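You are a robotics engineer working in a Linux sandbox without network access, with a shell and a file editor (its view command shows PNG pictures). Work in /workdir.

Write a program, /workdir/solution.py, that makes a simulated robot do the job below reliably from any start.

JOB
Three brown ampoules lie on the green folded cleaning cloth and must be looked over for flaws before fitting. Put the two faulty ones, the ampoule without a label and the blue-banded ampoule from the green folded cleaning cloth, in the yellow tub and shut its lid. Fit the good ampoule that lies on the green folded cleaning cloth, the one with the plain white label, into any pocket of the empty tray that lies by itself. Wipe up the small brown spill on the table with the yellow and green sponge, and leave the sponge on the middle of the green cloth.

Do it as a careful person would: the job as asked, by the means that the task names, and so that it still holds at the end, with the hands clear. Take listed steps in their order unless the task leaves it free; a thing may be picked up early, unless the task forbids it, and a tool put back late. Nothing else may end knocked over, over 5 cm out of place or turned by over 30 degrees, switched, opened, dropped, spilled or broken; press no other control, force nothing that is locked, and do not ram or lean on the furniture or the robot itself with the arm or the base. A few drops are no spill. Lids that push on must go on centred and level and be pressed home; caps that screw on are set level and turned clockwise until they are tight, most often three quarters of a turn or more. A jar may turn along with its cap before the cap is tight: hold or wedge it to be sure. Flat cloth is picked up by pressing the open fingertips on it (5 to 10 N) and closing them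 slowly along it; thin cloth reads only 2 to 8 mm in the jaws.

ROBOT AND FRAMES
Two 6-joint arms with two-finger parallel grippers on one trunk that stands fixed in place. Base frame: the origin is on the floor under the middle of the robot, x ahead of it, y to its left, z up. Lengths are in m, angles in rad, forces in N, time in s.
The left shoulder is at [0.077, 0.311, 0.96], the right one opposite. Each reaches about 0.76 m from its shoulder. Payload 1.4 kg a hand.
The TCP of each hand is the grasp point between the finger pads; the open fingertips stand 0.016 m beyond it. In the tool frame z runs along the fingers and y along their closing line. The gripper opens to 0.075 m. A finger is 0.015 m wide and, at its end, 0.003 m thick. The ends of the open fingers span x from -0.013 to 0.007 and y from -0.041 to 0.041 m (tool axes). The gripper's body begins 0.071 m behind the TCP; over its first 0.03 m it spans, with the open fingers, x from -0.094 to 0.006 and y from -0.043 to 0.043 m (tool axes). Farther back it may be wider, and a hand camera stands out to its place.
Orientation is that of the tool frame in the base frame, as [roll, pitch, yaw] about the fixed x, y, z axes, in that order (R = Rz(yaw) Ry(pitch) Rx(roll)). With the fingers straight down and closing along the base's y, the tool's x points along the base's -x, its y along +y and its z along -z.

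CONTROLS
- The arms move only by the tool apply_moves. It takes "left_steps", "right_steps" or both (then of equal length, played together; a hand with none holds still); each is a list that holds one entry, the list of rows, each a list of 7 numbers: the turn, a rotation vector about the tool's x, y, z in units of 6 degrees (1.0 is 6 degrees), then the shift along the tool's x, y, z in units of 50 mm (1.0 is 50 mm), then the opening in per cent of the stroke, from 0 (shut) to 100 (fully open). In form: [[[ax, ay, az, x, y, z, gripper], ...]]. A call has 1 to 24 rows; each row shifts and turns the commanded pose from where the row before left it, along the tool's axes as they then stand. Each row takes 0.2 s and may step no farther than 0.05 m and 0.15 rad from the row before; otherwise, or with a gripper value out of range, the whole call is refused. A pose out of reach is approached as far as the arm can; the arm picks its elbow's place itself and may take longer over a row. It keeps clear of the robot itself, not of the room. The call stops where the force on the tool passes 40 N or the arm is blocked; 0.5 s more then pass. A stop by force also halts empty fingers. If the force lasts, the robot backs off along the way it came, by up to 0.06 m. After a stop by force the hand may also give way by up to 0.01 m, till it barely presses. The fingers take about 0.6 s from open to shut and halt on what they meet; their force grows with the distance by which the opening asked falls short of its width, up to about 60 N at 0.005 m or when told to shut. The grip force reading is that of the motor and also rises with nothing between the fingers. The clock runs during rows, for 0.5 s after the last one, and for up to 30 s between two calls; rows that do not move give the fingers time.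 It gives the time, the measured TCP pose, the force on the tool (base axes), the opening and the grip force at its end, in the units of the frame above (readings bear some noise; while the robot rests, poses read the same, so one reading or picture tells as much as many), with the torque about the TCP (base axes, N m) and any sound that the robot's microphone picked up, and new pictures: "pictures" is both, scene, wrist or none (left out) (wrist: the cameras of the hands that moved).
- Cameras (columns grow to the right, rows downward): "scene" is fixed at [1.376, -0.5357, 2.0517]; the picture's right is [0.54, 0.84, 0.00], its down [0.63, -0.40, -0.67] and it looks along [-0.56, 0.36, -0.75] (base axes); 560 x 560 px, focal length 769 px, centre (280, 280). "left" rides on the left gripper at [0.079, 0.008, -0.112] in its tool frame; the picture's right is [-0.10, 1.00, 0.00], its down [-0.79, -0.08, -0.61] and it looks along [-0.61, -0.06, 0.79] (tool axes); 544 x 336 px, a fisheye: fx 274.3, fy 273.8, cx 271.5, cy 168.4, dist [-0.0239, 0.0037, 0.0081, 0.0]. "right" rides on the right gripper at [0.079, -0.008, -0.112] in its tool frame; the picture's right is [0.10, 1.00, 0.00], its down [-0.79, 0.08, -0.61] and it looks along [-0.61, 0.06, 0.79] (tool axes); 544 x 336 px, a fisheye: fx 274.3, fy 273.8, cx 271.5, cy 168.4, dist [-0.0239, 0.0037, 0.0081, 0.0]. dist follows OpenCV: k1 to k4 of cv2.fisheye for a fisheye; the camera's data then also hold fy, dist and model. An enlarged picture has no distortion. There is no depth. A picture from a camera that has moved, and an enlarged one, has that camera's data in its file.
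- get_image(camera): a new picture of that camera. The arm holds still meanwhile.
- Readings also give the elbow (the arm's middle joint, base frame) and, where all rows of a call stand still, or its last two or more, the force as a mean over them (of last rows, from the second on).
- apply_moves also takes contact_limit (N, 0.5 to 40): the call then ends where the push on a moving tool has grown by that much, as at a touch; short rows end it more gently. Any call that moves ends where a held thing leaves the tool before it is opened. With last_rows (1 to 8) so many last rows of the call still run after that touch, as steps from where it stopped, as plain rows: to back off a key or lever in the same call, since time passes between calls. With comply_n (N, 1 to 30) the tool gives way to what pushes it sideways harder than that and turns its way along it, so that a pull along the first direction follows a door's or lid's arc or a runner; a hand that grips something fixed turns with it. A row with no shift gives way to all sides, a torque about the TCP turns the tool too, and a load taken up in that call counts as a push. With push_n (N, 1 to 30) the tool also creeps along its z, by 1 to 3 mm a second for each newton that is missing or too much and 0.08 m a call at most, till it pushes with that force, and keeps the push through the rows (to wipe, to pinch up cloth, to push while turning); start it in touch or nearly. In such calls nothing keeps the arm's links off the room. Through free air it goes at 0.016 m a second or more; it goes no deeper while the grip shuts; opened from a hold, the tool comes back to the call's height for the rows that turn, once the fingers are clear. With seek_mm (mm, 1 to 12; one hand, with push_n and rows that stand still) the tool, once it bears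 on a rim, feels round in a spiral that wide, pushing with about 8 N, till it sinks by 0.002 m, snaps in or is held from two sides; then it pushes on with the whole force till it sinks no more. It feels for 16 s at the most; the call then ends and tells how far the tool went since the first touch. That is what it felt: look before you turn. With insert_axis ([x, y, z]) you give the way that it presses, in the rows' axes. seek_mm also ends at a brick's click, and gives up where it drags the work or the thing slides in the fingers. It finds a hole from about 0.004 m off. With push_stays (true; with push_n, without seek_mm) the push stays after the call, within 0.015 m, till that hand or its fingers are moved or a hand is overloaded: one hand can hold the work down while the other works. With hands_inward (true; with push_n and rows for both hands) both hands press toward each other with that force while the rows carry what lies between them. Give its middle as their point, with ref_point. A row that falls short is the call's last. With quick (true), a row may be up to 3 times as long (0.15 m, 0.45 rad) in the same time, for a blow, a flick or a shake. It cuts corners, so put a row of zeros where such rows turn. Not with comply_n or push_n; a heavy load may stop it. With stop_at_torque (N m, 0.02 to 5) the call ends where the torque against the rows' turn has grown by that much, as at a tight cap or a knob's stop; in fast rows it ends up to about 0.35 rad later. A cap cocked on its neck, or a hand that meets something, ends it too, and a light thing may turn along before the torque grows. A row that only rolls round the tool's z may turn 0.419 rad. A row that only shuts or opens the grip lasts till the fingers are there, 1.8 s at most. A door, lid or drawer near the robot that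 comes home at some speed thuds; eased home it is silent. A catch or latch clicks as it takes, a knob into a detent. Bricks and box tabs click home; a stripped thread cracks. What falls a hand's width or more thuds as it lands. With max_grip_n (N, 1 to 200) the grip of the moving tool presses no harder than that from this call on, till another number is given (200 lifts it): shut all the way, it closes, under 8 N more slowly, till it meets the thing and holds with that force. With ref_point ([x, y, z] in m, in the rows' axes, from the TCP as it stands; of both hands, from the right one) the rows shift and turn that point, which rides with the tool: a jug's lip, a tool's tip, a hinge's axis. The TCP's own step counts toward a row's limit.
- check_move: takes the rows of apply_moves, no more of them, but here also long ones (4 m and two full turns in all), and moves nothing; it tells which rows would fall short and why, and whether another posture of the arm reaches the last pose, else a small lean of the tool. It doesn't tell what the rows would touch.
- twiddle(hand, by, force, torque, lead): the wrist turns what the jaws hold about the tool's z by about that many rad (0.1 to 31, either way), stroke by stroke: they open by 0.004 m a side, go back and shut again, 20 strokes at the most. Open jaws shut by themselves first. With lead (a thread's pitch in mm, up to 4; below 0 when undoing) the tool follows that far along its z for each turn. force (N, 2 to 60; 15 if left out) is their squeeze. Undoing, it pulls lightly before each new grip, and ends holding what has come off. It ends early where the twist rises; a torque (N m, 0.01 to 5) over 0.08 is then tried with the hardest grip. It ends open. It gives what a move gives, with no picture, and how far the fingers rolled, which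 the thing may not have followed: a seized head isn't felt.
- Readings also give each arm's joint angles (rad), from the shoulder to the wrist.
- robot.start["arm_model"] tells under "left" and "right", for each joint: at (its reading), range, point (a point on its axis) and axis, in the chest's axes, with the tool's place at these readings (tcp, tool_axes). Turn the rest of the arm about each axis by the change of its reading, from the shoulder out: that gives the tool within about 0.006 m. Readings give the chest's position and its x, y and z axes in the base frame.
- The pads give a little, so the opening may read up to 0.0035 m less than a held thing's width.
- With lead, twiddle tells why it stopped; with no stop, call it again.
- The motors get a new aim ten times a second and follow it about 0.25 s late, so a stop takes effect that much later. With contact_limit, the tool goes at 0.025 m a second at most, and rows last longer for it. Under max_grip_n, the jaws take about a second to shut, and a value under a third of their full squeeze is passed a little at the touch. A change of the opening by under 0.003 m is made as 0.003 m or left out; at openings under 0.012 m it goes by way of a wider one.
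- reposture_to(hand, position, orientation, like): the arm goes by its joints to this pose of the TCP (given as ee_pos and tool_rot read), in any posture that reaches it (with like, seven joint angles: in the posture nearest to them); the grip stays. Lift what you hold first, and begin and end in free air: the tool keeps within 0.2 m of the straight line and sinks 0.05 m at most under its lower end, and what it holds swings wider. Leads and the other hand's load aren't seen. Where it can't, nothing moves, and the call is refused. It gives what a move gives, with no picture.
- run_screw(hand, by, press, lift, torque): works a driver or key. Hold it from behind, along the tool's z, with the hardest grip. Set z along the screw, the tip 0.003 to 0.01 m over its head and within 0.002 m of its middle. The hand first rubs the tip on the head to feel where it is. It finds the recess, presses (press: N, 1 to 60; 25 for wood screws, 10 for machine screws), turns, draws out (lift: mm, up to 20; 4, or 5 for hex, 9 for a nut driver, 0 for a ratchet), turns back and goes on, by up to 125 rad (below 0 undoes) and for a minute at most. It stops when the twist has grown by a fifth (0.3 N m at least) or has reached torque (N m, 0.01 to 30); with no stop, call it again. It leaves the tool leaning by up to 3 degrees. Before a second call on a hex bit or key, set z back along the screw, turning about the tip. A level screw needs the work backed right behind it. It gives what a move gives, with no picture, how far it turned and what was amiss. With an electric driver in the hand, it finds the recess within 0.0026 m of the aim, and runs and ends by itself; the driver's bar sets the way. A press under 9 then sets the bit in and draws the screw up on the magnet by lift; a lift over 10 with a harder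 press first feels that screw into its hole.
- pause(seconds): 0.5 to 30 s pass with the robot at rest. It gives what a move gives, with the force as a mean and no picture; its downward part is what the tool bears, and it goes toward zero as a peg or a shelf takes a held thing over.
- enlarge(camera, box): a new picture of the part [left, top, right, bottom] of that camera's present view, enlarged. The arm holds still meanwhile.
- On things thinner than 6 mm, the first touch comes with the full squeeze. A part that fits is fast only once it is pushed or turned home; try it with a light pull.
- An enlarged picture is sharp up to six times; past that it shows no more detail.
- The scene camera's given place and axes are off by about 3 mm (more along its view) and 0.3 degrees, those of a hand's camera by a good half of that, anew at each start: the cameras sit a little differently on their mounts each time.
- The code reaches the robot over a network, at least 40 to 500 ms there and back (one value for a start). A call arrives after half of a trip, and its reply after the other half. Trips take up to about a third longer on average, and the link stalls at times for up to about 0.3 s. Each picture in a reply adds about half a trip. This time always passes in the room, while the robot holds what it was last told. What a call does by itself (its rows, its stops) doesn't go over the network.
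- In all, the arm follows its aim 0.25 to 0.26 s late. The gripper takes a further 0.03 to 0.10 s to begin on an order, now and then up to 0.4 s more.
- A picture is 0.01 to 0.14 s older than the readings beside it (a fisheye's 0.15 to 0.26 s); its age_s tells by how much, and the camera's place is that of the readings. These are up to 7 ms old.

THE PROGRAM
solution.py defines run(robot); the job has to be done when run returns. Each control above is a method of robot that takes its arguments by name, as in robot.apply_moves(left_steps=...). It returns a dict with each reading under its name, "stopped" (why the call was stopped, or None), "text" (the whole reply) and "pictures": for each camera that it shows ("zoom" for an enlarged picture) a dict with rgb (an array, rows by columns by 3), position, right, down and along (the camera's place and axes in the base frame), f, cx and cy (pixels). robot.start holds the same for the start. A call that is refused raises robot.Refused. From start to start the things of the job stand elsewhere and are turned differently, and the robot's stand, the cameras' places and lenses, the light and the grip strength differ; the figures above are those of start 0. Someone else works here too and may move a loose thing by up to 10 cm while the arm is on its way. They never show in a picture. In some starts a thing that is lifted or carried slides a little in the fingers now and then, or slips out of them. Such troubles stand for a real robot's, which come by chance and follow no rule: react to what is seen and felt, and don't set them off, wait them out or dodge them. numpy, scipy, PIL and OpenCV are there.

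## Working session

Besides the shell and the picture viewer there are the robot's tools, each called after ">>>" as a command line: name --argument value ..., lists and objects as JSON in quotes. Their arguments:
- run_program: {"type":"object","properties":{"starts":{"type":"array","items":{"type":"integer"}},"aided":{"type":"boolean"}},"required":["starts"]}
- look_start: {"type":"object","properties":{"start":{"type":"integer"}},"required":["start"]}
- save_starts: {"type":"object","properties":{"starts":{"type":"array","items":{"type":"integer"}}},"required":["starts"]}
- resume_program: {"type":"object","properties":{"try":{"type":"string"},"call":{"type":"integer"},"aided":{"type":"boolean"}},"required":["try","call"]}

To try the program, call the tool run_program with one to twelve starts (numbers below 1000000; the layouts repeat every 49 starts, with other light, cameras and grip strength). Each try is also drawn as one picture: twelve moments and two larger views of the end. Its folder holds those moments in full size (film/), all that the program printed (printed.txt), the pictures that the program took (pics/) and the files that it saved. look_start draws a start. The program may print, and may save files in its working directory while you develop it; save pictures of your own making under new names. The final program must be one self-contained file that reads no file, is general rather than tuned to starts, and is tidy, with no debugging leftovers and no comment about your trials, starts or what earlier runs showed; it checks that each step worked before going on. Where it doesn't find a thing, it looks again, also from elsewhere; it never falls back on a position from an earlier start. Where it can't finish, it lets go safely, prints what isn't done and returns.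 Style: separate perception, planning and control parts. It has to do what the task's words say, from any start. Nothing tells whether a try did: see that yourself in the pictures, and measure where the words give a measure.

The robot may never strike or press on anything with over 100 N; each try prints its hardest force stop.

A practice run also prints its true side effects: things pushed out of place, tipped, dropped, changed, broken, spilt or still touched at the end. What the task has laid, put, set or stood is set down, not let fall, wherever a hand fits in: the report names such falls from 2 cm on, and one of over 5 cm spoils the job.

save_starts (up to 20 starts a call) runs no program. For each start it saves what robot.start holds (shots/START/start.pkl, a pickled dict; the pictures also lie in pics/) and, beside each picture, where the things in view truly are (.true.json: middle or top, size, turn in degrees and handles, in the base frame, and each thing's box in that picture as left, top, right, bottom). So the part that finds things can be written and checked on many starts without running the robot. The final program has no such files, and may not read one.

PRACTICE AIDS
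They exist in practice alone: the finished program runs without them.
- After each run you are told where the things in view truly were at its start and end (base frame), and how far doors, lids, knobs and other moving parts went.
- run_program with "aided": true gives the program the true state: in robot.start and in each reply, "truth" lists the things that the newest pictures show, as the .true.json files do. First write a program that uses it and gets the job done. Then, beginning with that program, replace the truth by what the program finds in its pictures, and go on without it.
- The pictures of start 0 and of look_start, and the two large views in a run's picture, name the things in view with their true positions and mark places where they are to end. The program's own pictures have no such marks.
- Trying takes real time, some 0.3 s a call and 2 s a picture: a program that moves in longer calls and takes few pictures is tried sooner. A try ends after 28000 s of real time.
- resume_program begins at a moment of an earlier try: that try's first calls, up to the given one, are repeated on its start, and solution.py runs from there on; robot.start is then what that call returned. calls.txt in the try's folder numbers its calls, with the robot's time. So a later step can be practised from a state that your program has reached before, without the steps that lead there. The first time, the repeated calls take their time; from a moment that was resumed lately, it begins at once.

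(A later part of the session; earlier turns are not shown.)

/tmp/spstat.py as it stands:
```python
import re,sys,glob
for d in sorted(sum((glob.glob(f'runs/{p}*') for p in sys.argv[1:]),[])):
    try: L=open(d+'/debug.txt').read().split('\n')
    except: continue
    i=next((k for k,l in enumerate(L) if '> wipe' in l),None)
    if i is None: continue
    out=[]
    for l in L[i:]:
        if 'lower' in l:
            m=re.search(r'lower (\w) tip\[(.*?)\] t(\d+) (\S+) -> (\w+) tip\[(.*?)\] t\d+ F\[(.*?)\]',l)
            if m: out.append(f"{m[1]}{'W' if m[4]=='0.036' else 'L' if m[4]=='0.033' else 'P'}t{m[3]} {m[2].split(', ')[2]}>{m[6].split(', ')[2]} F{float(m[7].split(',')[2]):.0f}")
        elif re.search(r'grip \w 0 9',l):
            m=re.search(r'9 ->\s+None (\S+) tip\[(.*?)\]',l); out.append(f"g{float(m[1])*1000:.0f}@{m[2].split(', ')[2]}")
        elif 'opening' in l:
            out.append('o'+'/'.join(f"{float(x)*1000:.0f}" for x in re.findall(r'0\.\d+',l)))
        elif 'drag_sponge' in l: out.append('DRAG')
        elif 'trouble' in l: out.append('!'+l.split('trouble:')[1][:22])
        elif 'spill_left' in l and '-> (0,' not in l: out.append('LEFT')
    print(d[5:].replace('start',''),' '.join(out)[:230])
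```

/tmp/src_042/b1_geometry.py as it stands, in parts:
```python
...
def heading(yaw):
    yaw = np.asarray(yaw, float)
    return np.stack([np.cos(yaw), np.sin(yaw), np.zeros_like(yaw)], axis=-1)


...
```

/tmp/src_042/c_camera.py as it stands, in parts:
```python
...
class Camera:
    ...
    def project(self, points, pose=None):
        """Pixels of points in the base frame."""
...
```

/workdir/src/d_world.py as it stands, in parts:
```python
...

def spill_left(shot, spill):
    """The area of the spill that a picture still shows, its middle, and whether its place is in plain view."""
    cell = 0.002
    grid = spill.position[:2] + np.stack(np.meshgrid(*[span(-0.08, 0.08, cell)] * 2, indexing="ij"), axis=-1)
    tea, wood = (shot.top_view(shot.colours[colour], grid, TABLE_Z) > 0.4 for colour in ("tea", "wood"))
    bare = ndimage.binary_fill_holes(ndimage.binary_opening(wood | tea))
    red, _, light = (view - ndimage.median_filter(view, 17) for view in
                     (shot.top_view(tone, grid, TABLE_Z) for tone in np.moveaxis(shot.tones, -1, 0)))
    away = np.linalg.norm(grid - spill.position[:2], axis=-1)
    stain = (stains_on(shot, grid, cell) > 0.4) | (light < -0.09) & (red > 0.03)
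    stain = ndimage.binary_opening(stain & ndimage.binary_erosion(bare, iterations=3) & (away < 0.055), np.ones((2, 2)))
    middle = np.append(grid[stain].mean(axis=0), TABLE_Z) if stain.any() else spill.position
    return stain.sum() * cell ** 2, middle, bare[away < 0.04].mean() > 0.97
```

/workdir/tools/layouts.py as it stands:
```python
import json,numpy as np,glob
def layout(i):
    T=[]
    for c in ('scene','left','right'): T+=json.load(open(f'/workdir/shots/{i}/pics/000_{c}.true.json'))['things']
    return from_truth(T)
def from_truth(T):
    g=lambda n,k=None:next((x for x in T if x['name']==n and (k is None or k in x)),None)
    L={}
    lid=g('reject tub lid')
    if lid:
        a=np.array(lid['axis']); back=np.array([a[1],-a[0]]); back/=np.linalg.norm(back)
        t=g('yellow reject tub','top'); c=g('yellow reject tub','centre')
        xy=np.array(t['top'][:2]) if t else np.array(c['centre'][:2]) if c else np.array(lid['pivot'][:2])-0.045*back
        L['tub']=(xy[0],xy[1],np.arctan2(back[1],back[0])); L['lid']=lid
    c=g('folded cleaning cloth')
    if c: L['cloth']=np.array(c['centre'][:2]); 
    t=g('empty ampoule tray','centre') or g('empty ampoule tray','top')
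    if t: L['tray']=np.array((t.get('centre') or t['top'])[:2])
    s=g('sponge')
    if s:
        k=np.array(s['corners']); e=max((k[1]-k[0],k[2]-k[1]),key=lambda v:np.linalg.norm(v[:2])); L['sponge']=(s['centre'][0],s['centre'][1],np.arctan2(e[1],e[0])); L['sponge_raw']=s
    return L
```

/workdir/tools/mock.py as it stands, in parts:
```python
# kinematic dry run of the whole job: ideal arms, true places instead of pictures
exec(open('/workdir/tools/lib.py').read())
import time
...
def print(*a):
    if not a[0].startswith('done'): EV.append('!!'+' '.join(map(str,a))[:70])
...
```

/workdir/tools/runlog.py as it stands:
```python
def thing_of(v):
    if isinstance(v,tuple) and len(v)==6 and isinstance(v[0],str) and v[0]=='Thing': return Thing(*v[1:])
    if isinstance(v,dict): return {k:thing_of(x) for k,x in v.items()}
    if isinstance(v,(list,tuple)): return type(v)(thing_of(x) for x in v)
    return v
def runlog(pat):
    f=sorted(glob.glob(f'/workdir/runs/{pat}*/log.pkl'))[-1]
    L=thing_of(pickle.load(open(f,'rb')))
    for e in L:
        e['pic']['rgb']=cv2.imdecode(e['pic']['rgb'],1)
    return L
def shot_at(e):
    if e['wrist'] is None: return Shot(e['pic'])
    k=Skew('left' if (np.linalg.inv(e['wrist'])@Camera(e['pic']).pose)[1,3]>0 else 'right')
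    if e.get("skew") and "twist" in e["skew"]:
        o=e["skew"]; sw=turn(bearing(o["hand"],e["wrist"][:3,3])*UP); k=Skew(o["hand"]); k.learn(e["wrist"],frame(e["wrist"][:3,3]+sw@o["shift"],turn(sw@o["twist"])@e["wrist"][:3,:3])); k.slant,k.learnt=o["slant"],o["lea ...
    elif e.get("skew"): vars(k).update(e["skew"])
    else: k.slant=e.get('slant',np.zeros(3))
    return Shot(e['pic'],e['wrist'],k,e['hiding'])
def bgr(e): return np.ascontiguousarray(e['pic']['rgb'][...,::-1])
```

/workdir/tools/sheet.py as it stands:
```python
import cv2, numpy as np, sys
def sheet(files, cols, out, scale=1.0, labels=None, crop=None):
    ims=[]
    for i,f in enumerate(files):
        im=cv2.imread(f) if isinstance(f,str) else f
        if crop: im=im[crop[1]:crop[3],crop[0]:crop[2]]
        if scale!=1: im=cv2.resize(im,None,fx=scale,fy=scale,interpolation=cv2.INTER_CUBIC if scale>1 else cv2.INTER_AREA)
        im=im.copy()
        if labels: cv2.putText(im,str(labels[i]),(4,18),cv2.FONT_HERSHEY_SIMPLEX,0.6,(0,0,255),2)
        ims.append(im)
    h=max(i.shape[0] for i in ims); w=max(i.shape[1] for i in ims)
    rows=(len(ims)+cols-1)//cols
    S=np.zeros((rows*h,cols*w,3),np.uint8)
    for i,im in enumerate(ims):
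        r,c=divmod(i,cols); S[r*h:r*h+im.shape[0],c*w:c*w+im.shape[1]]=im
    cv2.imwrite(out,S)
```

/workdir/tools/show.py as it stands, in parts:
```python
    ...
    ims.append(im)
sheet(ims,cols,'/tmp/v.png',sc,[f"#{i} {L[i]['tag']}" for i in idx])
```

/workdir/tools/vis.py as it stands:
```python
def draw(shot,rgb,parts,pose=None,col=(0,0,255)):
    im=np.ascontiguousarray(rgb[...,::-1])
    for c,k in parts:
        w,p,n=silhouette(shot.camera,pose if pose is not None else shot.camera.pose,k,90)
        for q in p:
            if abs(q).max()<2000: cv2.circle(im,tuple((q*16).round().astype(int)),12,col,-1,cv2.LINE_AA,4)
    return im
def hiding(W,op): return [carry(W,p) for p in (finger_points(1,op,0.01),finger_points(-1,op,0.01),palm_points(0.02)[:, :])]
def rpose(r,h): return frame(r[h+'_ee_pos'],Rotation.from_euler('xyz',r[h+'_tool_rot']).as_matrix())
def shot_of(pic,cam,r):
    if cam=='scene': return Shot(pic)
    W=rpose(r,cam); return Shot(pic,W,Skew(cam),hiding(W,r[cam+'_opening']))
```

```bash
cd /workdir && cat > /tmp/ends.py <<'E'
exec(open('/workdir/tools/lib.py').read())
import sys,os
ims=[]
for d in sorted(glob.glob(f'runs/{sys.argv[1]}_start*')):
    f=sorted(glob.glob(d+'/film/*.png'))
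    a=cv2.imread(f[-1]); h=a.shape[0]
    g=cv2.cvtColor(a,cv2.COLOR_BGR2HSV); m=(g[...,0]>50)&(g[...,0]<75)&(g[...,1]>110)
    hsv=(g[...,0]>15)&(g[...,0]<30)&(g[...,1]>70)
    top=np.argmax(hsv.mean(1)>0.4)
    a=a[max(top-30,0):max(top-30,0)+170,:480]
    a=np.pad(a,((0,170-a.shape[0]),(0,480-a.shape[1]),(0,0)))
    cv2.putText(a,d.split('start')[1],(4,14),0,0.5,(0,0,255),2); ims.append(a)
while len(ims)%3: ims.append(ims[0]*0)
cv2.imwrite('/tmp/v.png',np.vstack([np.hstack(ims[i:i+3]) for i in range(0,len(ims),3)]))
E
python3 /tmp/ends.py 043; cat > /tmp/mv.py <<'E'
import re,glob,numpy as np
n=0
for f in sorted(glob.glob('runs/*/debug.txt')):
    if int(f[5:8])<25: continue
    t=open(f).read(); t=re.split(r'> pick [LR] sponge|> drag_sponge',t)[0]
    P=np.array([[int(a),int(b)] for a,b in re.findall(r'sponge\[(\d+), (-?\d+)',t)])
    if len(P)>1:
        n+=1
        d=np.linalg.norm(P[-1]-P[0])
        if d>28: print(f,P[0],P[-1])
print(n)
E
python3 /tmp/mv.py; python3 /tmp/spstat.py 043; grep -h "spill" runs/043_*/debug.txt | grep -o "spill\[[^]]*\]" | awk -F'[][, ]+' '$2>480||$3>-60' | head
```

```text
runs/028_start188/debug.txt [ 617 -287] [ 607 -317]
runs/029_start346211/debug.txt [ 633 -212] [ 592 -231]
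runs/033_start1006/debug.txt [ 625 -216] [ 590 -241]
runs/039_start75146/debug.txt [ 451 -361] [ 515 -418]
runs/042_start196041/debug.txt [ 623 -282] [ 612 -309]
90
043_196030 RPt30 731>721 F9 g50@727 o21/45 RWt30 739>721 F16 o21/36 o21/34 RLt30 757>753 F3
043_245009 RPt30 731>721 F7 g49@728 RWt30 739>716 F15 o21/37 o21/34 RLt30 757>749 F4
043_245012 RPt36 731>725 F3 g48@733 RWt36 739>729 F8 RLt41 760>757 F3
043_245013 RPt24 731>716 F5 g51@721 o21/48 RWt24 739>716 F11 o21/39 o21/36 RLt24 757>741 F6
043_245014 RPt24 731>720 F6 g49@725 RWt24 739>720 F13 o21/34 RLt24 757>745 F5
043_245017 RPt30 731>720 F6 g50@725 o21/46 RWt30 739>720 F10 o21/37 o21/34 RLt30 757>751 F5
043_245021 RPt36 731>720 F6 g50@722 o21/47 RWt36 739>720 F10 RLt36 757>746 F3
043_245023 RPt24 731>716 F9 g51@721 RWt24 739>716 F11 o22/40 o22/36 RLt24 757>747 F3
043_245029 RPt30 731>723 F6 g49@729 RWt30 739>720 F12 o21/42 o21/38 RLt30 757>756 F5
043_245037 RPt36 731>721 F3 g49@726 RWt36 739>716 F10 o21/47 RLt41 760>745 F3
043_245039 RPt30 731>721 F6 g48@730 o21/45 RWt30 739>723 F9 o21/40 o21/35 RLt30 757>753 F4
043_245041 RPt30 732>720 F5 g49@724 RWt30 740>721 F14 o21/45 o21/38 RLt30 758>743 F3
```

View /tmp/v.png

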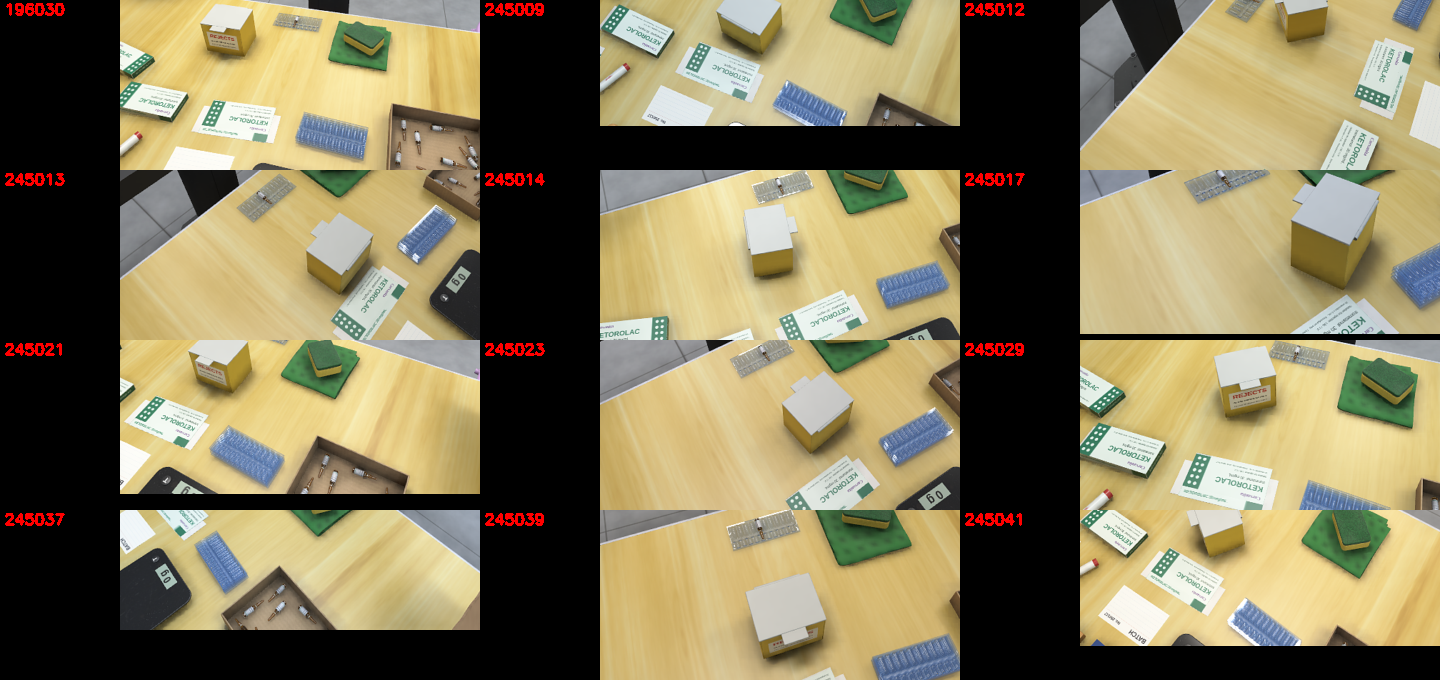

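```bash
cd /workdir && cat > /tmp/wiped.py <<'E'
exec(open('/workdir/tools/lib.py').read())
import sys
ims=[]
for d in sorted(glob.glob(f'runs/{sys.argv[1]}_start*')):
    L=runlog(d[5:]+'/../'+d[5:])
    E=[(e,u) for e in L for u in e.get('uses',[]) if u[0]=='spill_left']
    if not E: continue
    e,u=E[-1]; s=shot_at(e); a=bgr(e).copy()
    ring=s.camera.project(u[1][0].position+0.04*heading(np.arange(40)*np.pi/20)).round().astype(np.int32)
    cv2.polylines(a,[ring],True,(255,0,0),1); a=cv2.resize(a,(250,250),interpolation=cv2.INTER_AREA)
    cv2.putText(a,d.split('start')[1],(4,14),0,0.5,(0,0,255),2); ims.append(a)
while len(ims)%6: ims.append(ims[0]*0)
cv2.imwrite('/tmp/v.png',np.vstack([np.hstack(ims[i:i+6]) for i in range(0,len(ims),6)]))
E
python3 /tmp/wiped.py 043
```

```text
(no output)
```

View /tmp/v.png

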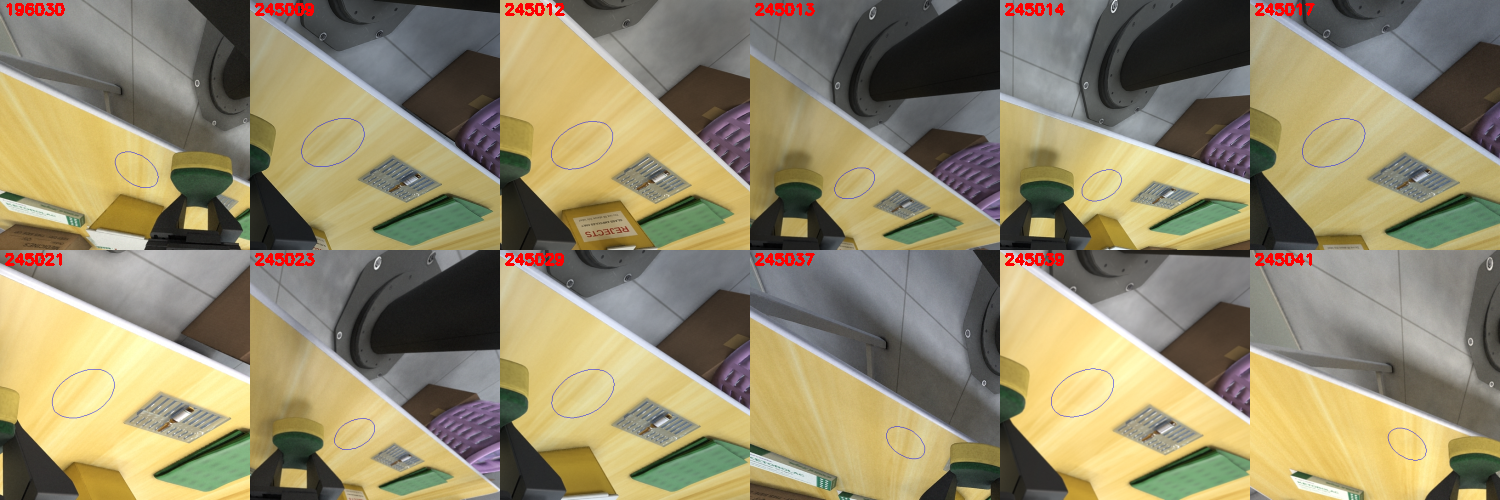

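>>> run_program --starts '[245001,245002,245003,245004,245006,245007,245008,245010,245015,245019,245020,245022]'

```text
start 245001: the program ran to its end; ended at 331 s after 232 calls; force stops 0; side effects: none; picture: runs/044_start245001/film.png
truly, at the start (base frame, m): unlabelled ampoule middle [0.446, 0.22, 0.745], turned -90.0 degrees; blue-banded ampoule middle [0.446, 0.17, 0.745], turned -90.0 degrees; reject tub lid middle [0.561, -0.107, 0.856], turned to 120.2 degrees (shut 0.0, open 125.0); ampoule middle [0.446, 0.115, 0.745], turned -90.0 degrees; empty ampoule tray top [0.39, -0.03, 0.721], turned -90.0 degrees; sponge middle [0.466, -0.34, 0.736]; folded cleaning cloth middle [0.44, 0.17, 0.73], turned -90.0 degrees; yellow reject tub middle [0.49, -0.1, 0.767], turned -95.0 degrees; empty ampoule tray middle [0.39, -0.03, 0.723], turned -90.0 degrees
truly, at the end (base frame, m): yellow reject tub top [0.49, -0.099, 0.723], turned -95.0 degrees; reject tub lid middle [0.487, -0.099, 0.817], turned to -0.0 degrees (shut 0.0, open 125.0); ampoule middle [0.389, -0.036, 0.726], turned 90.0 degrees; empty ampoule tray top [0.389, -0.03, 0.721], turned -90.0 degrees; sponge middle [0.448, 0.173, 0.756]; folded cleaning cloth middle [0.442, 0.168, 0.73], turned -90.0 degrees; long carton flap middle [0.596, 0.628, 0.874], turned to 128.0 degrees (shut 0.0, open 170.0); carton side panel middle [0.605, -0.432, 0.73], turned to 1.2 degrees (shut 86.0, open 0.0)
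truly, parts that move: reject tub lid turns from 0 (shut) to 125 (open) degrees: 120.2 at the start, -0 to 120.2 on the way, -0 at the end; long carton flap turns from 0 (shut) to 170 (open) degrees: 128 at the start, 128 to 128 on the way, 128 at the end; short carton flap turns from 0 (shut) to 170 (open) degrees: 3.9 at the start, 3.9 to 3.9 on the way, 3.9 at the end; carton side panel turns from 86 (shut) to 0 (open) degrees: 1.2 at the start, 1.2 to 86 on the way, 1.2 at the end; carton side panel turns from 86 (shut) to 0 (open) degrees: 86 at the start, 86 to 86 on the way, 86 at the end; carton front panel turns from 86 (shut) to 0 (open) degrees: 86 at the start, 1.2 to 86 on the way, 1.2 at the end; carton end flap turns from 0 (shut) to 92 (open) degrees: 90 at the start, 90 to 90 on the way, 90 at the end; carton end flap turns from 0 (shut) to 92 (open) degrees: 90 at the start, 90 to 90 on the way, 90 at the end
done: find the things
done: put the ampoule without a label in the tub
done: put the blue-banded ampoule in the tub
done: shut the tub's lid
done: fit the good ampoule into the tray
done: wipe up the spill
done: leave the sponge on the middle of the cloth
done: clear the hands

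start 245002: the program ran to its end; ended at 440 s after 221 calls; force stops 0; side effects: none; picture: runs/044_start245002/film.png
truly, at the start (base frame, m): unlabelled ampoule middle [0.446, 0.22, 0.745], turned -90.0 degrees; yellow reject tub top [0.533, -0.073, 0.723], turned -61.0 degrees; blue-banded ampoule middle [0.446, 0.17, 0.745], turned -90.0 degrees; reject tub lid middle [0.594, -0.039, 0.856], turned to 120.2 degrees (shut 0.0, open 125.0); ampoule middle [0.446, 0.115, 0.745], turned -90.0 degrees; empty ampoule tray top [0.39, -0.03, 0.721], turned -90.0 degrees; sponge middle [0.49, -0.333, 0.736]; folded cleaning cloth middle [0.44, 0.17, 0.73], turned -90.0 degrees; empty ampoule tray middle [0.39, -0.03, 0.723], turned -90.0 degrees; yellow reject tub middle [0.532, -0.073, 0.767], turned -61.0 degrees; long carton flap middle [0.596, 0.628, 0.874], turned to 128.0 degrees (shut 0.0, open 170.0); short carton flap middle [0.464, 0.791, 0.824], turned to 3.9 degrees (shut 0.0, open 170.0)
truly, at the end (base frame, m): yellow reject tub top [0.532, -0.073, 0.723], turned -61.0 degrees; reject tub lid middle [0.53, -0.075, 0.817], turned to -0.0 degrees (shut 0.0, open 125.0); ampoule middle [0.388, -0.035, 0.726], turned 90.0 degrees; empty ampoule tray top [0.389, -0.028, 0.721], turned -91.0 degrees; sponge middle [0.456, 0.174, 0.756]; folded cleaning cloth middle [0.443, 0.169, 0.73], turned -90.0 degrees; long carton flap middle [0.596, 0.628, 0.874], turned to 128.0 degrees (shut 0.0, open 170.0); carton side panel middle [0.605, -0.432, 0.73], turned to 1.2 degrees (shut 86.0, open 0.0)
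truly, parts that move: reject tub lid turns from 0 (shut) to 125 (open) degrees: 120.2 at the start, -0 to 120.2 on the way, -0 at the end; long carton flap turns from 0 (shut) to 170 (open) degrees: 128 at the start, 128 to 128 on the way, 128 at the end; short carton flap turns from 0 (shut) to 170 (open) degrees: 3.9 at the start, 3.9 to 3.9 on the way, 3.9 at the end; carton side panel turns from 86 (shut) to 0 (open) degrees: 1.2 at the start, 1.2 to 86 on the way, 1.2 at the end; carton front panel turns from 86 (shut) to 0 (open) degrees: 86 at the start, 1.2 to 86 on the way, 1.2 at the end; carton end flap turns from 0 (shut) to 92 (open) degrees: 90 at the start, 90 to 90 on the way, 90 at the end; carton end flap turns from 0 (shut) to 92 (open) degrees: 90 at the start, 90 to 90 on the way, 90 at the end; carton end flap turns from 0 (shut) to 92 (open) degrees: 90 at the start, 90 to 90 on the way, 90 at the end
done: find the things
done: put the ampoule without a label in the tub
done: put the blue-banded ampoule in the tub
done: shut the tub's lid
done: fit the good ampoule into the tray
done: wipe up the spill
done: leave the sponge on the middle of the cloth
done: clear the hands

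start 245003: the program ran to its end; ended at 350 s after 248 calls; force stops 0; side effects: none; picture: runs/044_start245003/film.png
truly, at the start (base frame, m): unlabelled ampoule middle [0.396, 0.17, 0.745], turned -90.0 degrees; blue-banded ampoule middle [0.396, 0.12, 0.745], turned -90.0 degrees; reject tub lid middle [0.482, -0.16, 0.856], turned to 120.2 degrees (shut 0.0, open 125.0); ampoule middle [0.396, 0.065, 0.745], turned -90.0 degrees; empty ampoule tray top [0.34, -0.08, 0.721], turned -90.0 degrees; sponge middle [0.477, -0.367, 0.736]; folded cleaning cloth middle [0.39, 0.12, 0.73], turned -90.0 degrees; empty ampoule tray middle [0.34, -0.08, 0.723], turned -90.0 degrees; yellow reject tub middle [0.482, -0.089, 0.767], turned 180.0 degrees
truly, at the end (base frame, m): yellow reject tub top [0.483, -0.09, 0.723], turned -180.0 degrees; reject tub lid middle [0.483, -0.086, 0.817], turned to -0.0 degrees (shut 0.0, open 125.0); ampoule middle [0.338, -0.086, 0.726], turned -90.0 degrees; empty ampoule tray top [0.339, -0.079, 0.721], turned -90.0 degrees; sponge middle [0.4, 0.123, 0.756]; folded cleaning cloth middle [0.39, 0.114, 0.73], turned -90.0 degrees; carton side panel middle [0.555, -0.482, 0.73], turned to 1.2 degrees (shut 86.0, open 0.0); carton front panel middle [0.587, -0.49, 0.738], turned to 1.2 degrees (shut 86.0, open 0.0); carton end flap middle [0.567, -0.571, 0.721], turned to 90.0 degrees (shut 0.0, open 92.0); carton end flap middle [0.605, -0.418, 0.729], turned to 0.0 degrees (shut 0.0, open 92.0)
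truly, parts that move: reject tub lid turns from 0 (shut) to 125 (open) degrees: 120.2 at the start, -0 to 120.2 on the way, -0 at the end; long carton flap turns from 0 (shut) to 170 (open) degrees: 128 at the start, 128 to 128 on the way, 128 at the end; short carton flap turns from 0 (shut) to 170 (open) degrees: 3.9 at the start, 3.9 to 3.9 on the way, 3.9 at the end; carton side panel turns from 86 (shut) to 0 (open) degrees: 1.2 at the start, 1.2 to 86 on the way, 1.2 at the end; carton front panel turns from 86 (shut) to 0 (open) degrees: 1.2 at the start, 1.2 to 86 on the way, 1.2 at the end; carton end flap turns from 0 (shut) to 92 (open) degrees: 90 at the start, 90 to 90 on the way, 90 at the end; carton end flap turns from 0 (shut) to 92 (open) degrees: 0 at the start, 0 to 0 on the way, 0 at the end; carton end flap turns from 0 (shut) to 92 (open) degrees: 0 at the start, 0 to 90 on the way, 90 at the end
done: find the things
done: put the ampoule without a label in the tub
done: put the blue-banded ampoule in the tub
done: shut the tub's lid
done: fit the good ampoule into the tray
done: wipe up the spill
done: leave the sponge on the middle of the cloth
done: clear the hands

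start 245004: the program ran to its end; ended at 428 s after 244 calls; force stops 0; side effects: none; picture: runs/044_start245004/film.png
truly, at the start (base frame, m): unlabelled ampoule middle [0.396, 0.27, 0.745], turned -90.0 degrees; blue-banded ampoule middle [0.396, 0.22, 0.745], turned -90.0 degrees; reject tub lid middle [0.516, 0.021, 0.856], turned to 120.2 degrees (shut 0.0, open 125.0); ampoule middle [0.396, 0.165, 0.745], turned -90.0 degrees; empty ampoule tray top [0.34, 0.02, 0.721], turned -90.0 degrees; sponge middle [0.584, -0.127, 0.736]; folded cleaning cloth middle [0.39, 0.22, 0.73], turned -90.0 degrees; empty ampoule tray middle [0.34, 0.02, 0.723], turned -90.0 degrees; yellow reject tub middle [0.445, 0.013, 0.767], turned -84.0 degrees
truly, at the end (base frame, m): reject tub lid middle [0.442, 0.012, 0.817], turned to -0.0 degrees (shut 0.0, open 125.0); ampoule middle [0.341, 0.027, 0.726], turned -89.0 degrees; empty ampoule tray top [0.34, 0.021, 0.721], turned -90.0 degrees; sponge middle [0.397, 0.22, 0.756]; folded cleaning cloth middle [0.393, 0.221, 0.73], turned -90.0 degrees; long carton flap middle [0.546, 0.678, 0.874], turned to 128.0 degrees (shut 0.0, open 170.0); carton side panel middle [0.555, -0.382, 0.73], turned to 1.2 degrees (shut 86.0, open 0.0); carton end flap middle [0.567, -0.471, 0.721], turned to 90.0 degrees (shut 0.0, open 92.0); carton front panel middle [0.587, -0.39, 0.738], turned to 1.2 degrees (shut 86.0, open 0.0); short carton flap middle [0.414, 0.841, 0.824], turned to 3.9 degrees (shut 0.0, open 170.0)
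truly, parts that move: reject tub lid turns from 0 (shut) to 125 (open) degrees: 120.2 at the start, -0 to 120.2 on the way, -0 at the end; long carton flap turns from 0 (shut) to 170 (open) degrees: 128 at the start, 128 to 128 on the way, 128 at the end; short carton flap turns from 0 (shut) to 170 (open) degrees: 3.9 at the start, 3.9 to 3.9 on the way, 3.9 at the end; carton side panel turns from 86 (shut) to 0 (open) degrees: 1.2 at the start, 1.2 to 86 on the way, 1.2 at the end; carton end flap turns from 0 (shut) to 92 (open) degrees: 90 at the start, 0 to 90 on the way, 90 at the end; carton front panel turns from 86 (shut) to 0 (open) degrees: 1.2 at the start, 1.2 to 86 on the way, 1.2 at the end; carton side panel turns from 86 (shut) to 0 (open) degrees: 86 at the start, 86 to 86 on the way, 86 at the end; carton end flap turns from 0 (shut) to 92 (open) degrees: 90 at the start, 90 to 90 on the way, 90 at the end
done: find the things
done: put the ampoule without a label in the tub
done: put the blue-banded ampoule in the tub
done: shut the tub's lid
done: fit the good ampoule into the tray
done: wipe up the spill
done: leave the sponge on the middle of the cloth
done: clear the hands

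start 245006: the program ran to its end; ended at 463 s after 267 calls; force stops 0; side effects: none; picture: runs/044_start245006/film.png
truly, at the start (base frame, m): unlabelled ampoule middle [0.446, 0.22, 0.745], turned -90.0 degrees; yellow reject tub top [0.61, -0.072, 0.723], turned 37.0 degrees; blue-banded ampoule middle [0.446, 0.17, 0.745], turned -90.0 degrees; reject tub lid middle [0.568, -0.016, 0.856], turned to 120.2 degrees (shut 0.0, open 125.0); ampoule middle [0.446, 0.115, 0.745], turned -90.0 degrees; empty ampoule tray top [0.39, -0.03, 0.721], turned -90.0 degrees; sponge middle [0.512, -0.287, 0.736]; folded cleaning cloth middle [0.44, 0.17, 0.73], turned -90.0 degrees; empty ampoule tray middle [0.39, -0.03, 0.723], turned -90.0 degrees; long carton flap middle [0.596, 0.628, 0.874], turned to 128.0 degrees (shut 0.0, open 170.0); yellow reject tub middle [0.61, -0.073, 0.767], turned 37.0 degrees; short carton flap middle [0.464, 0.791, 0.824], turned to 3.9 degrees (shut 0.0, open 170.0)
truly, at the end (base frame, m): yellow reject tub top [0.61, -0.072, 0.723], turned 37.0 degrees; reject tub lid middle [0.612, -0.075, 0.817], turned to -0.0 degrees (shut 0.0, open 125.0); ampoule middle [0.387, -0.036, 0.726], turned -90.0 degrees; empty ampoule tray top [0.388, -0.03, 0.721], turned -90.0 degrees; sponge middle [0.442, 0.171, 0.756]; folded cleaning cloth middle [0.441, 0.171, 0.73], turned -90.0 degrees; long carton flap middle [0.596, 0.628, 0.874], turned to 128.0 degrees (shut 0.0, open 170.0); carton side panel middle [0.605, -0.432, 0.73], turned to 1.2 degrees (shut 86.0, open 0.0)
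truly, parts that move: reject tub lid turns from 0 (shut) to 125 (open) degrees: 120.2 at the start, -0 to 120.2 on the way, -0 at the end; long carton flap turns from 0 (shut) to 170 (open) degrees: 128 at the start, 128 to 128 on the way, 128 at the end; short carton flap turns from 0 (shut) to 170 (open) degrees: 3.9 at the start, 3.9 to 3.9 on the way, 3.9 at the end; carton side panel turns from 86 (shut) to 0 (open) degrees: 1.2 at the start, 1.2 to 86 on the way, 1.2 at the end; carton front panel turns from 86 (shut) to 0 (open) degrees: 86 at the start, 1.2 to 86 on the way, 1.2 at the end; carton end flap turns from 0 (shut) to 92 (open) degrees: 90 at the start, 90 to 90 on the way, 90 at the end; carton end flap turns from 0 (shut) to 92 (open) degrees: 90 at the start, 90 to 90 on the way, 90 at the end; carton end flap turns from 0 (shut) to 92 (open) degrees: 0 at the start, 0 to 0 on the way, 0 at the end
done: find the things
  trouble: the tub is out of reach
done: put the ampoule without a label in the tub
done: put the blue-banded ampoule in the tub
done: shut the tub's lid
done: fit the good ampoule into the tray
done: wipe up the spill
done: leave the sponge on the middle of the cloth
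done: clear the hands

start 245007: the program ran to its end; ended at 386 s after 260 calls; force stops 0; side effects: none; picture: runs/044_start245007/film.png
truly, at the start (base frame, m): unlabelled ampoule middle [0.496, 0.22, 0.745], turned -90.0 degrees; blue-banded ampoule middle [0.496, 0.17, 0.745], turned -90.0 degrees; reject tub lid middle [0.552, -0.125, 0.856], turned to 120.2 degrees (shut 0.0, open 125.0); ampoule middle [0.496, 0.115, 0.745], turned -90.0 degrees; empty ampoule tray top [0.44, -0.03, 0.721], turned -90.0 degrees; sponge middle [0.625, -0.235, 0.736]; folded cleaning cloth middle [0.49, 0.17, 0.73], turned -90.0 degrees; empty ampoule tray middle [0.44, -0.03, 0.723], turned -90.0 degrees; yellow reject tub middle [0.581, -0.06, 0.767], turned 155.0 degrees; long carton flap middle [0.646, 0.628, 0.874], turned to 128.0 degrees (shut 0.0, open 170.0)
truly, at the end (base frame, m): yellow reject tub top [0.581, -0.061, 0.723], turned 155.0 degrees; reject tub lid middle [0.582, -0.058, 0.817], turned to -0.0 degrees (shut 0.0, open 125.0); ampoule middle [0.44, -0.04, 0.726], turned 89.0 degrees; empty ampoule tray top [0.441, -0.033, 0.721], turned -90.0 degrees; sponge middle [0.496, 0.17, 0.756]; folded cleaning cloth middle [0.492, 0.167, 0.73], turned -90.0 degrees; long carton flap middle [0.646, 0.628, 0.874], turned to 128.0 degrees (shut 0.0, open 170.0)
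truly, parts that move: reject tub lid turns from 0 (shut) to 125 (open) degrees: 120.2 at the start, -0 to 120.2 on the way, -0 at the end; long carton flap turns from 0 (shut) to 170 (open) degrees: 128 at the start, 128 to 128 on the way, 128 at the end; carton side panel turns from 86 (shut) to 0 (open) degrees: 1.2 at the start, 1.2 to 86 on the way, 1.2 at the end; carton end flap turns from 0 (shut) to 92 (open) degrees: 0 at the start, 0 to 90 on the way, 0 at the end; carton front panel turns from 86 (shut) to 0 (open) degrees: 1.2 at the start, 1.2 to 86 on the way, 1.2 at the end; carton side panel turns from 86 (shut) to 0 (open) degrees: 86 at the start, 86 to 86 on the way, 86 at the end; carton end flap turns from 0 (shut) to 92 (open) degrees: 90 at the start, 90 to 90 on the way, 90 at the end; carton end flap turns from 0 (shut) to 92 (open) degrees: 90 at the start, 90 to 90 on the way, 90 at the end
done: find the things
done: put the ampoule without a label in the tub
done: put the blue-banded ampoule in the tub
done: shut the tub's lid
done: fit the good ampoule into the tray
done: wipe up the spill
done: leave the sponge on the middle of the cloth
done: clear the hands

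start 245008: the program ran to its end; ended at 388 s after 244 calls; force stops 0; side effects: none; picture: runs/044_start245008/film.png
truly, at the start (base frame, m): unlabelled ampoule middle [0.446, 0.22, 0.745], turned -90.0 degrees; yellow reject tub top [0.605, -0.027, 0.723], turned 86.0 degrees; blue-banded ampoule middle [0.446, 0.17, 0.745], turned -90.0 degrees; reject tub lid middle [0.535, -0.022, 0.856], turned to 120.2 degrees (shut 0.0, open 125.0); ampoule middle [0.446, 0.115, 0.745], turned -90.0 degrees; empty ampoule tray top [0.39, -0.03, 0.721], turned -90.0 degrees; sponge middle [0.534, -0.289, 0.736]; folded cleaning cloth middle [0.44, 0.17, 0.73], turned -90.0 degrees; empty ampoule tray middle [0.39, -0.03, 0.723], turned -90.0 degrees; yellow reject tub middle [0.606, -0.027, 0.767], turned 86.0 degrees
truly, at the end (base frame, m): yellow reject tub top [0.609, -0.028, 0.723], turned 85.0 degrees; reject tub lid middle [0.612, -0.028, 0.817], turned to -0.0 degrees (shut 0.0, open 125.0); ampoule middle [0.389, -0.038, 0.726], turned -90.0 degrees; empty ampoule tray top [0.391, -0.031, 0.721], turned -90.0 degrees; sponge middle [0.432, 0.165, 0.756]; folded cleaning cloth middle [0.441, 0.17, 0.73], turned -90.0 degrees; long carton flap middle [0.596, 0.628, 0.874], turned to 128.0 degrees (shut 0.0, open 170.0); carton side panel middle [0.605, -0.432, 0.73], turned to 1.2 degrees (shut 86.0, open 0.0)
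truly, parts that move: reject tub lid turns from 0 (shut) to 125 (open) degrees: 120.2 at the start, -0 to 120.2 on the way, -0 at the end; long carton flap turns from 0 (shut) to 170 (open) degrees: 128 at the start, 128 to 128 on the way, 128 at the end; short carton flap turns from 0 (shut) to 170 (open) degrees: 3.9 at the start, 3.9 to 3.9 on the way, 3.9 at the end; carton side panel turns from 86 (shut) to 0 (open) degrees: 1.2 at the start, 1.2 to 86 on the way, 1.2 at the end; carton side panel turns from 86 (shut) to 0 (open) degrees: 1.2 at the start, 1.2 to 1.2 on the way, 1.2 at the end; carton end flap turns from 0 (shut) to 92 (open) degrees: 0 at the start, 0 to 90 on the way, 0 at the end; carton front panel turns from 86 (shut) to 0 (open) degrees: 1.2 at the start, 1.2 to 86 on the way, 1.2 at the end; carton side panel turns from 86 (shut) to 0 (open) degrees: 1.2 at the start, 1.2 to 1.2 on the way, 1.2 at the end
done: find the things
done: put the ampoule without a label in the tub
done: put the blue-banded ampoule in the tub
done: shut the tub's lid
done: fit the good ampoule into the tray
done: wipe up the spill
done: leave the sponge on the middle of the cloth
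done: clear the hands

start 245010: the program ran to its end; ended at 393 s after 235 calls; force stops 0; side effects: none; picture: runs/044_start245010/film.png
truly, at the start (base frame, m): unlabelled ampoule middle [0.446, 0.17, 0.745], turned -90.0 degrees; yellow reject tub top [0.591, -0.125, 0.723], turned 43.0 degrees; blue-banded ampoule middle [0.446, 0.12, 0.745], turned -90.0 degrees; reject tub lid middle [0.543, -0.074, 0.856], turned to 120.2 degrees (shut 0.0, open 125.0); ampoule middle [0.446, 0.065, 0.745], turned -90.0 degrees; empty ampoule tray top [0.39, -0.08, 0.721], turned -90.0 degrees; sponge middle [0.549, -0.3, 0.736]; folded cleaning cloth middle [0.44, 0.12, 0.73], turned -90.0 degrees; empty ampoule tray middle [0.39, -0.08, 0.723], turned -90.0 degrees; long carton flap middle [0.596, 0.578, 0.874], turned to 128.0 degrees (shut 0.0, open 170.0); short carton flap middle [0.464, 0.741, 0.824], turned to 3.9 degrees (shut 0.0, open 170.0); yellow reject tub middle [0.591, -0.126, 0.767], turned 43.0 degrees
truly, at the end (base frame, m): yellow reject tub top [0.594, -0.126, 0.723], turned 42.0 degrees; reject tub lid middle [0.596, -0.129, 0.817], turned to -0.0 degrees (shut 0.0, open 125.0); ampoule middle [0.389, -0.086, 0.726], turned -91.0 degrees; empty ampoule tray top [0.39, -0.08, 0.721], turned -90.0 degrees; sponge middle [0.444, 0.127, 0.756]; folded cleaning cloth middle [0.441, 0.125, 0.73], turned -90.0 degrees; carton side panel middle [0.605, -0.482, 0.73], turned to 1.2 degrees (shut 86.0, open 0.0)
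truly, parts that move: reject tub lid turns from 0 (shut) to 125 (open) degrees: 120.2 at the start, -0 to 120.2 on the way, -0 at the end; long carton flap turns from 0 (shut) to 170 (open) degrees: 128 at the start, 128 to 128 on the way, 128 at the end; short carton flap turns from 0 (shut) to 170 (open) degrees: 3.9 at the start, 3.9 to 3.9 on the way, 3.9 at the end; carton side panel turns from 86 (shut) to 0 (open) degrees: 1.2 at the start, 1.2 to 86 on the way, 1.2 at the end; carton front panel turns from 86 (shut) to 0 (open) degrees: 86 at the start, 1.2 to 86 on the way, 1.2 at the end; carton end flap turns from 0 (shut) to 92 (open) degrees: 90 at the start, 0 to 90 on the way, 0 at the end; carton side panel turns from 86 (shut) to 0 (open) degrees: 86 at the start, 86 to 86 on the way, 86 at the end; carton side panel turns from 86 (shut) to 0 (open) degrees: 1.2 at the start, 1.2 to 1.2 on the way, 1.2 at the end
done: find the things
done: put the ampoule without a label in the tub
done: put the blue-banded ampoule in the tub
done: shut the tub's lid
done: fit the good ampoule into the tray
done: wipe up the spill
done: leave the sponge on the middle of the cloth
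done: clear the hands

start 245015: the program ran to its end; ended at 348 s after 222 calls; force stops 0; side effects: none; picture: runs/044_start245015/film.png
truly, at the start (base frame, m): unlabelled ampoule middle [0.446, 0.22, 0.745], turned -90.0 degrees; blue-banded ampoule middle [0.446, 0.17, 0.745], turned -90.0 degrees; reject tub lid middle [0.588, -0.031, 0.856], turned to 120.2 degrees (shut 0.0, open 125.0); ampoule middle [0.446, 0.115, 0.745], turned -90.0 degrees; empty ampoule tray top [0.39, -0.03, 0.721], turned -90.0 degrees; sponge middle [0.542, -0.256, 0.736]; folded cleaning cloth middle [0.44, 0.17, 0.73], turned -90.0 degrees; empty ampoule tray middle [0.39, -0.03, 0.723], turned -90.0 degrees; long carton flap middle [0.596, 0.628, 0.874], turned to 128.0 degrees (shut 0.0, open 170.0); yellow reject tub middle [0.541, -0.085, 0.767], turned -41.0 degrees; short carton flap middle [0.464, 0.791, 0.824], turned to 3.9 degrees (shut 0.0, open 170.0)
truly, at the end (base frame, m): yellow reject tub top [0.542, -0.084, 0.723], turned -41.0 degrees; reject tub lid middle [0.54, -0.087, 0.817], turned to -0.0 degrees (shut 0.0, open 125.0); ampoule middle [0.389, -0.035, 0.726], turned 90.0 degrees; empty ampoule tray top [0.39, -0.029, 0.721], turned -90.0 degrees; sponge middle [0.446, 0.174, 0.756]; folded cleaning cloth middle [0.441, 0.168, 0.73], turned -91.0 degrees; long carton flap middle [0.596, 0.628, 0.874], turned to 128.0 degrees (shut 0.0, open 170.0); short carton flap middle [0.464, 0.791, 0.824], turned to 3.9 degrees (shut 0.0, open 170.0); carton side panel middle [0.605, -0.432, 0.73], turned to 1.2 degrees (shut 86.0, open 0.0)
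truly, parts that move: reject tub lid turns from 0 (shut) to 125 (open) degrees: 120.2 at the start, -0 to 120.2 on the way, -0 at the end; long carton flap turns from 0 (shut) to 170 (open) degrees: 128 at the start, 128 to 128 on the way, 128 at the end; short carton flap turns from 0 (shut) to 170 (open) degrees: 3.9 at the start, 3.9 to 3.9 on the way, 3.9 at the end; carton side panel turns from 86 (shut) to 0 (open) degrees: 1.2 at the start, 1.2 to 86 on the way, 1.2 at the end; carton side panel turns from 86 (shut) to 0 (open) degrees: 86 at the start, 86 to 86 on the way, 86 at the end; carton front panel turns from 86 (shut) to 0 (open) degrees: 86 at the start, 1.2 to 86 on the way, 1.2 at the end; carton end flap turns from 0 (shut) to 92 (open) degrees: 90 at the start, 90 to 90 on the way, 90 at the end; carton end flap turns from 0 (shut) to 92 (open) degrees: 90 at the start, 90 to 90 on the way, 90 at the end
done: find the things
done: put the ampoule without a label in the tub
done: put the blue-banded ampoule in the tub
done: shut the tub's lid
done: fit the good ampoule into the tray
done: wipe up the spill
done: leave the sponge on the middle of the cloth
done: clear the hands

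start 245019: the program ran to its end; ended at 460 s after 263 calls; force stops 0; side effects: none; picture: runs/044_start245019/film.png
truly, at the start (base frame, m): unlabelled ampoule middle [0.496, 0.27, 0.745], turned -90.0 degrees; yellow reject tub top [0.674, -0.088, 0.723], turned 28.0 degrees; blue-banded ampoule middle [0.496, 0.22, 0.745], turned -90.0 degrees; reject tub lid middle [0.641, -0.026, 0.856], turned to 120.2 degrees (shut 0.0, open 125.0); ampoule middle [0.496, 0.165, 0.745], turned -90.0 degrees; empty ampoule tray top [0.44, 0.02, 0.721], turned -90.0 degrees; sponge middle [0.567, -0.266, 0.736]; folded cleaning cloth middle [0.49, 0.22, 0.73], turned -90.0 degrees; empty ampoule tray middle [0.44, 0.02, 0.723], turned -90.0 degrees
truly, at the end (base frame, m): yellow reject tub top [0.675, -0.089, 0.723], turned 28.0 degrees; reject tub lid middle [0.677, -0.092, 0.817], turned to -0.0 degrees (shut 0.0, open 125.0); ampoule middle [0.441, 0.012, 0.726], turned -89.0 degrees; empty ampoule tray top [0.441, 0.019, 0.721], turned -90.0 degrees; sponge middle [0.496, 0.219, 0.756]; folded cleaning cloth middle [0.49, 0.216, 0.73], turned -90.0 degrees
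truly, parts that move: reject tub lid turns from 0 (shut) to 125 (open) degrees: 120.2 at the start, -0 to 120.2 on the way, -0 at the end; carton side panel turns from 86 (shut) to 0 (open) degrees: 86 at the start, 86 to 86 on the way, 86 at the end; carton front panel turns from 86 (shut) to 0 (open) degrees: 86 at the start, 1.2 to 86 on the way, 1.2 at the end; carton end flap turns from 0 (shut) to 92 (open) degrees: 90 at the start, 90 to 90 on the way, 90 at the end; carton end flap turns from 0 (shut) to 92 (open) degrees: 90 at the start, 90 to 90 on the way, 90 at the end; carton side panel turns from 86 (shut) to 0 (open) degrees: 86 at the start, 86 to 86 on the way, 86 at the end; carton side panel turns from 86 (shut) to 0 (open) degrees: 86 at the start, 1.2 to 86 on the way, 1.2 at the end; carton end flap turns from 0 (shut) to 92 (open) degrees: 90 at the start, 0 to 90 on the way, 90 at the end
done: find the things
  trouble: the tub is out of reach
done: put the ampoule without a label in the tub
done: put the blue-banded ampoule in the tub
done: shut the tub's lid
done: fit the good ampoule into the tray
done: wipe up the spill
done: leave the sponge on the middle of the cloth
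done: clear the hands

start 245020: the program ran to its end; ended at 335 s after 235 calls; force stops 0; side effects: none; picture: runs/044_start245020/film.png
truly, at the start (base frame, m): unlabelled ampoule middle [0.496, 0.22, 0.745], turned -90.0 degrees; yellow reject tub top [0.659, -0.095, 0.723], turned -159.0 degrees; blue-banded ampoule middle [0.496, 0.17, 0.745], turned -90.0 degrees; reject tub lid middle [0.684, -0.161, 0.856], turned to 120.2 degrees (shut 0.0, open 125.0); ampoule middle [0.496, 0.115, 0.745], turned -90.0 degrees; empty ampoule tray top [0.44, -0.03, 0.721], turned -90.0 degrees; sponge middle [0.592, -0.279, 0.736]; folded cleaning cloth middle [0.49, 0.17, 0.73], turned -90.0 degrees; empty ampoule tray middle [0.44, -0.03, 0.723], turned -90.0 degrees; long carton flap middle [0.646, 0.628, 0.874], turned to 128.0 degrees (shut 0.0, open 170.0)
truly, at the end (base frame, m): yellow reject tub top [0.659, -0.095, 0.723], turned -159.0 degrees; reject tub lid middle [0.658, -0.092, 0.817], turned to -0.0 degrees (shut 0.0, open 125.0); ampoule middle [0.439, -0.037, 0.726], turned -90.0 degrees; empty ampoule tray top [0.44, -0.031, 0.721], turned -90.0 degrees; sponge middle [0.5, 0.175, 0.756]; folded cleaning cloth middle [0.491, 0.167, 0.73], turned -90.0 degrees; long carton flap middle [0.646, 0.628, 0.874], turned to 128.0 degrees (shut 0.0, open 170.0)
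truly, parts that move: reject tub lid turns from 0 (shut) to 125 (open) degrees: 120.2 at the start, -0 to 120.2 on the way, -0 at the end; long carton flap turns from 0 (shut) to 170 (open) degrees: 128 at the start, 128 to 128 on the way, 128 at the end; carton side panel turns from 86 (shut) to 0 (open) degrees: 1.2 at the start, 1.2 to 86 on the way, 1.2 at the end; carton end flap turns from 0 (shut) to 92 (open) degrees: 0 at the start, 0 to 90 on the way, 90 at the end; carton front panel turns from 86 (shut) to 0 (open) degrees: 1.2 at the start, 1.2 to 86 on the way, 86 at the end; carton side panel turns from 86 (shut) to 0 (open) degrees: 86 at the start, 86 to 86 on the way, 86 at the end; carton end flap turns from 0 (shut) to 92 (open) degrees: 90 at the start, 90 to 90 on the way, 90 at the end; carton end flap turns from 0 (shut) to 92 (open) degrees: 90 at the start, 90 to 90 on the way, 90 at the end
done: find the things
done: put the ampoule without a label in the tub
done: put the blue-banded ampoule in the tub
done: shut the tub's lid
done: fit the good ampoule into the tray
done: wipe up the spill
done: leave the sponge on the middle of the cloth
done: clear the hands

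start 245022: the program ran to its end; ended at 344 s after 240 calls; force stops 0; side effects: none; picture: runs/044_start245022/film.png
truly, at the start (base frame, m): unlabelled ampoule middle [0.446, 0.17, 0.745], turned -90.0 degrees; yellow reject tub top [0.536, -0.139, 0.723], turned -103.0 degrees; blue-banded ampoule middle [0.446, 0.12, 0.745], turned -90.0 degrees; reject tub lid middle [0.604, -0.155, 0.856], turned to 120.2 degrees (shut 0.0, open 125.0); ampoule middle [0.446, 0.065, 0.745], turned -90.0 degrees; empty ampoule tray top [0.39, -0.08, 0.721], turned -90.0 degrees; sponge middle [0.538, -0.294, 0.736]; folded cleaning cloth middle [0.44, 0.12, 0.73], turned -90.0 degrees; empty ampoule tray middle [0.39, -0.08, 0.723], turned -90.0 degrees; yellow reject tub middle [0.535, -0.139, 0.767], turned -103.0 degrees; long carton flap middle [0.596, 0.578, 0.874], turned to 128.0 degrees (shut 0.0, open 170.0); short carton flap middle [0.464, 0.741, 0.824], turned to 3.9 degrees (shut 0.0, open 170.0)
truly, at the end (base frame, m): reject tub lid middle [0.532, -0.138, 0.817], turned to -0.0 degrees (shut 0.0, open 125.0); ampoule middle [0.388, -0.086, 0.726], turned -90.0 degrees; empty ampoule tray top [0.389, -0.08, 0.721], turned -90.0 degrees; sponge middle [0.447, 0.13, 0.756]; folded cleaning cloth middle [0.441, 0.116, 0.73], turned -90.0 degrees; carton side panel middle [0.605, -0.482, 0.73], turned to 1.2 degrees (shut 86.0, open 0.0)
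truly, parts that move: reject tub lid turns from 0 (shut) to 125 (open) degrees: 120.2 at the start, -0 to 120.2 on the way, -0 at the end; long carton flap turns from 0 (shut) to 170 (open) degrees: 128 at the start, 128 to 128 on the way, 128 at the end; short carton flap turns from 0 (shut) to 170 (open) degrees: 3.9 at the start, 3.9 to 3.9 on the way, 3.9 at the end; carton side panel turns from 86 (shut) to 0 (open) degrees: 1.2 at the start, 1.2 to 86 on the way, 1.2 at the end; carton front panel turns from 86 (shut) to 0 (open) degrees: 86 at the start, 1.2 to 86 on the way, 1.2 at the end; carton end flap turns from 0 (shut) to 92 (open) degrees: 90 at the start, 0 to 90 on the way, 90 at the end; carton side panel turns from 86 (shut) to 0 (open) degrees: 86 at the start, 86 to 86 on the way, 86 at the end; carton end flap turns from 0 (shut) to 92 (open) degrees: 0 at the start, 0 to 0 on the way, 0 at the end
done: find the things
done: put the ampoule without a label in the tub
done: put the blue-banded ampoule in the tub
done: shut the tub's lid
done: fit the good ampoule into the tray
done: wipe up the spill
done: leave the sponge on the middle of the cloth
done: clear the hands
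```

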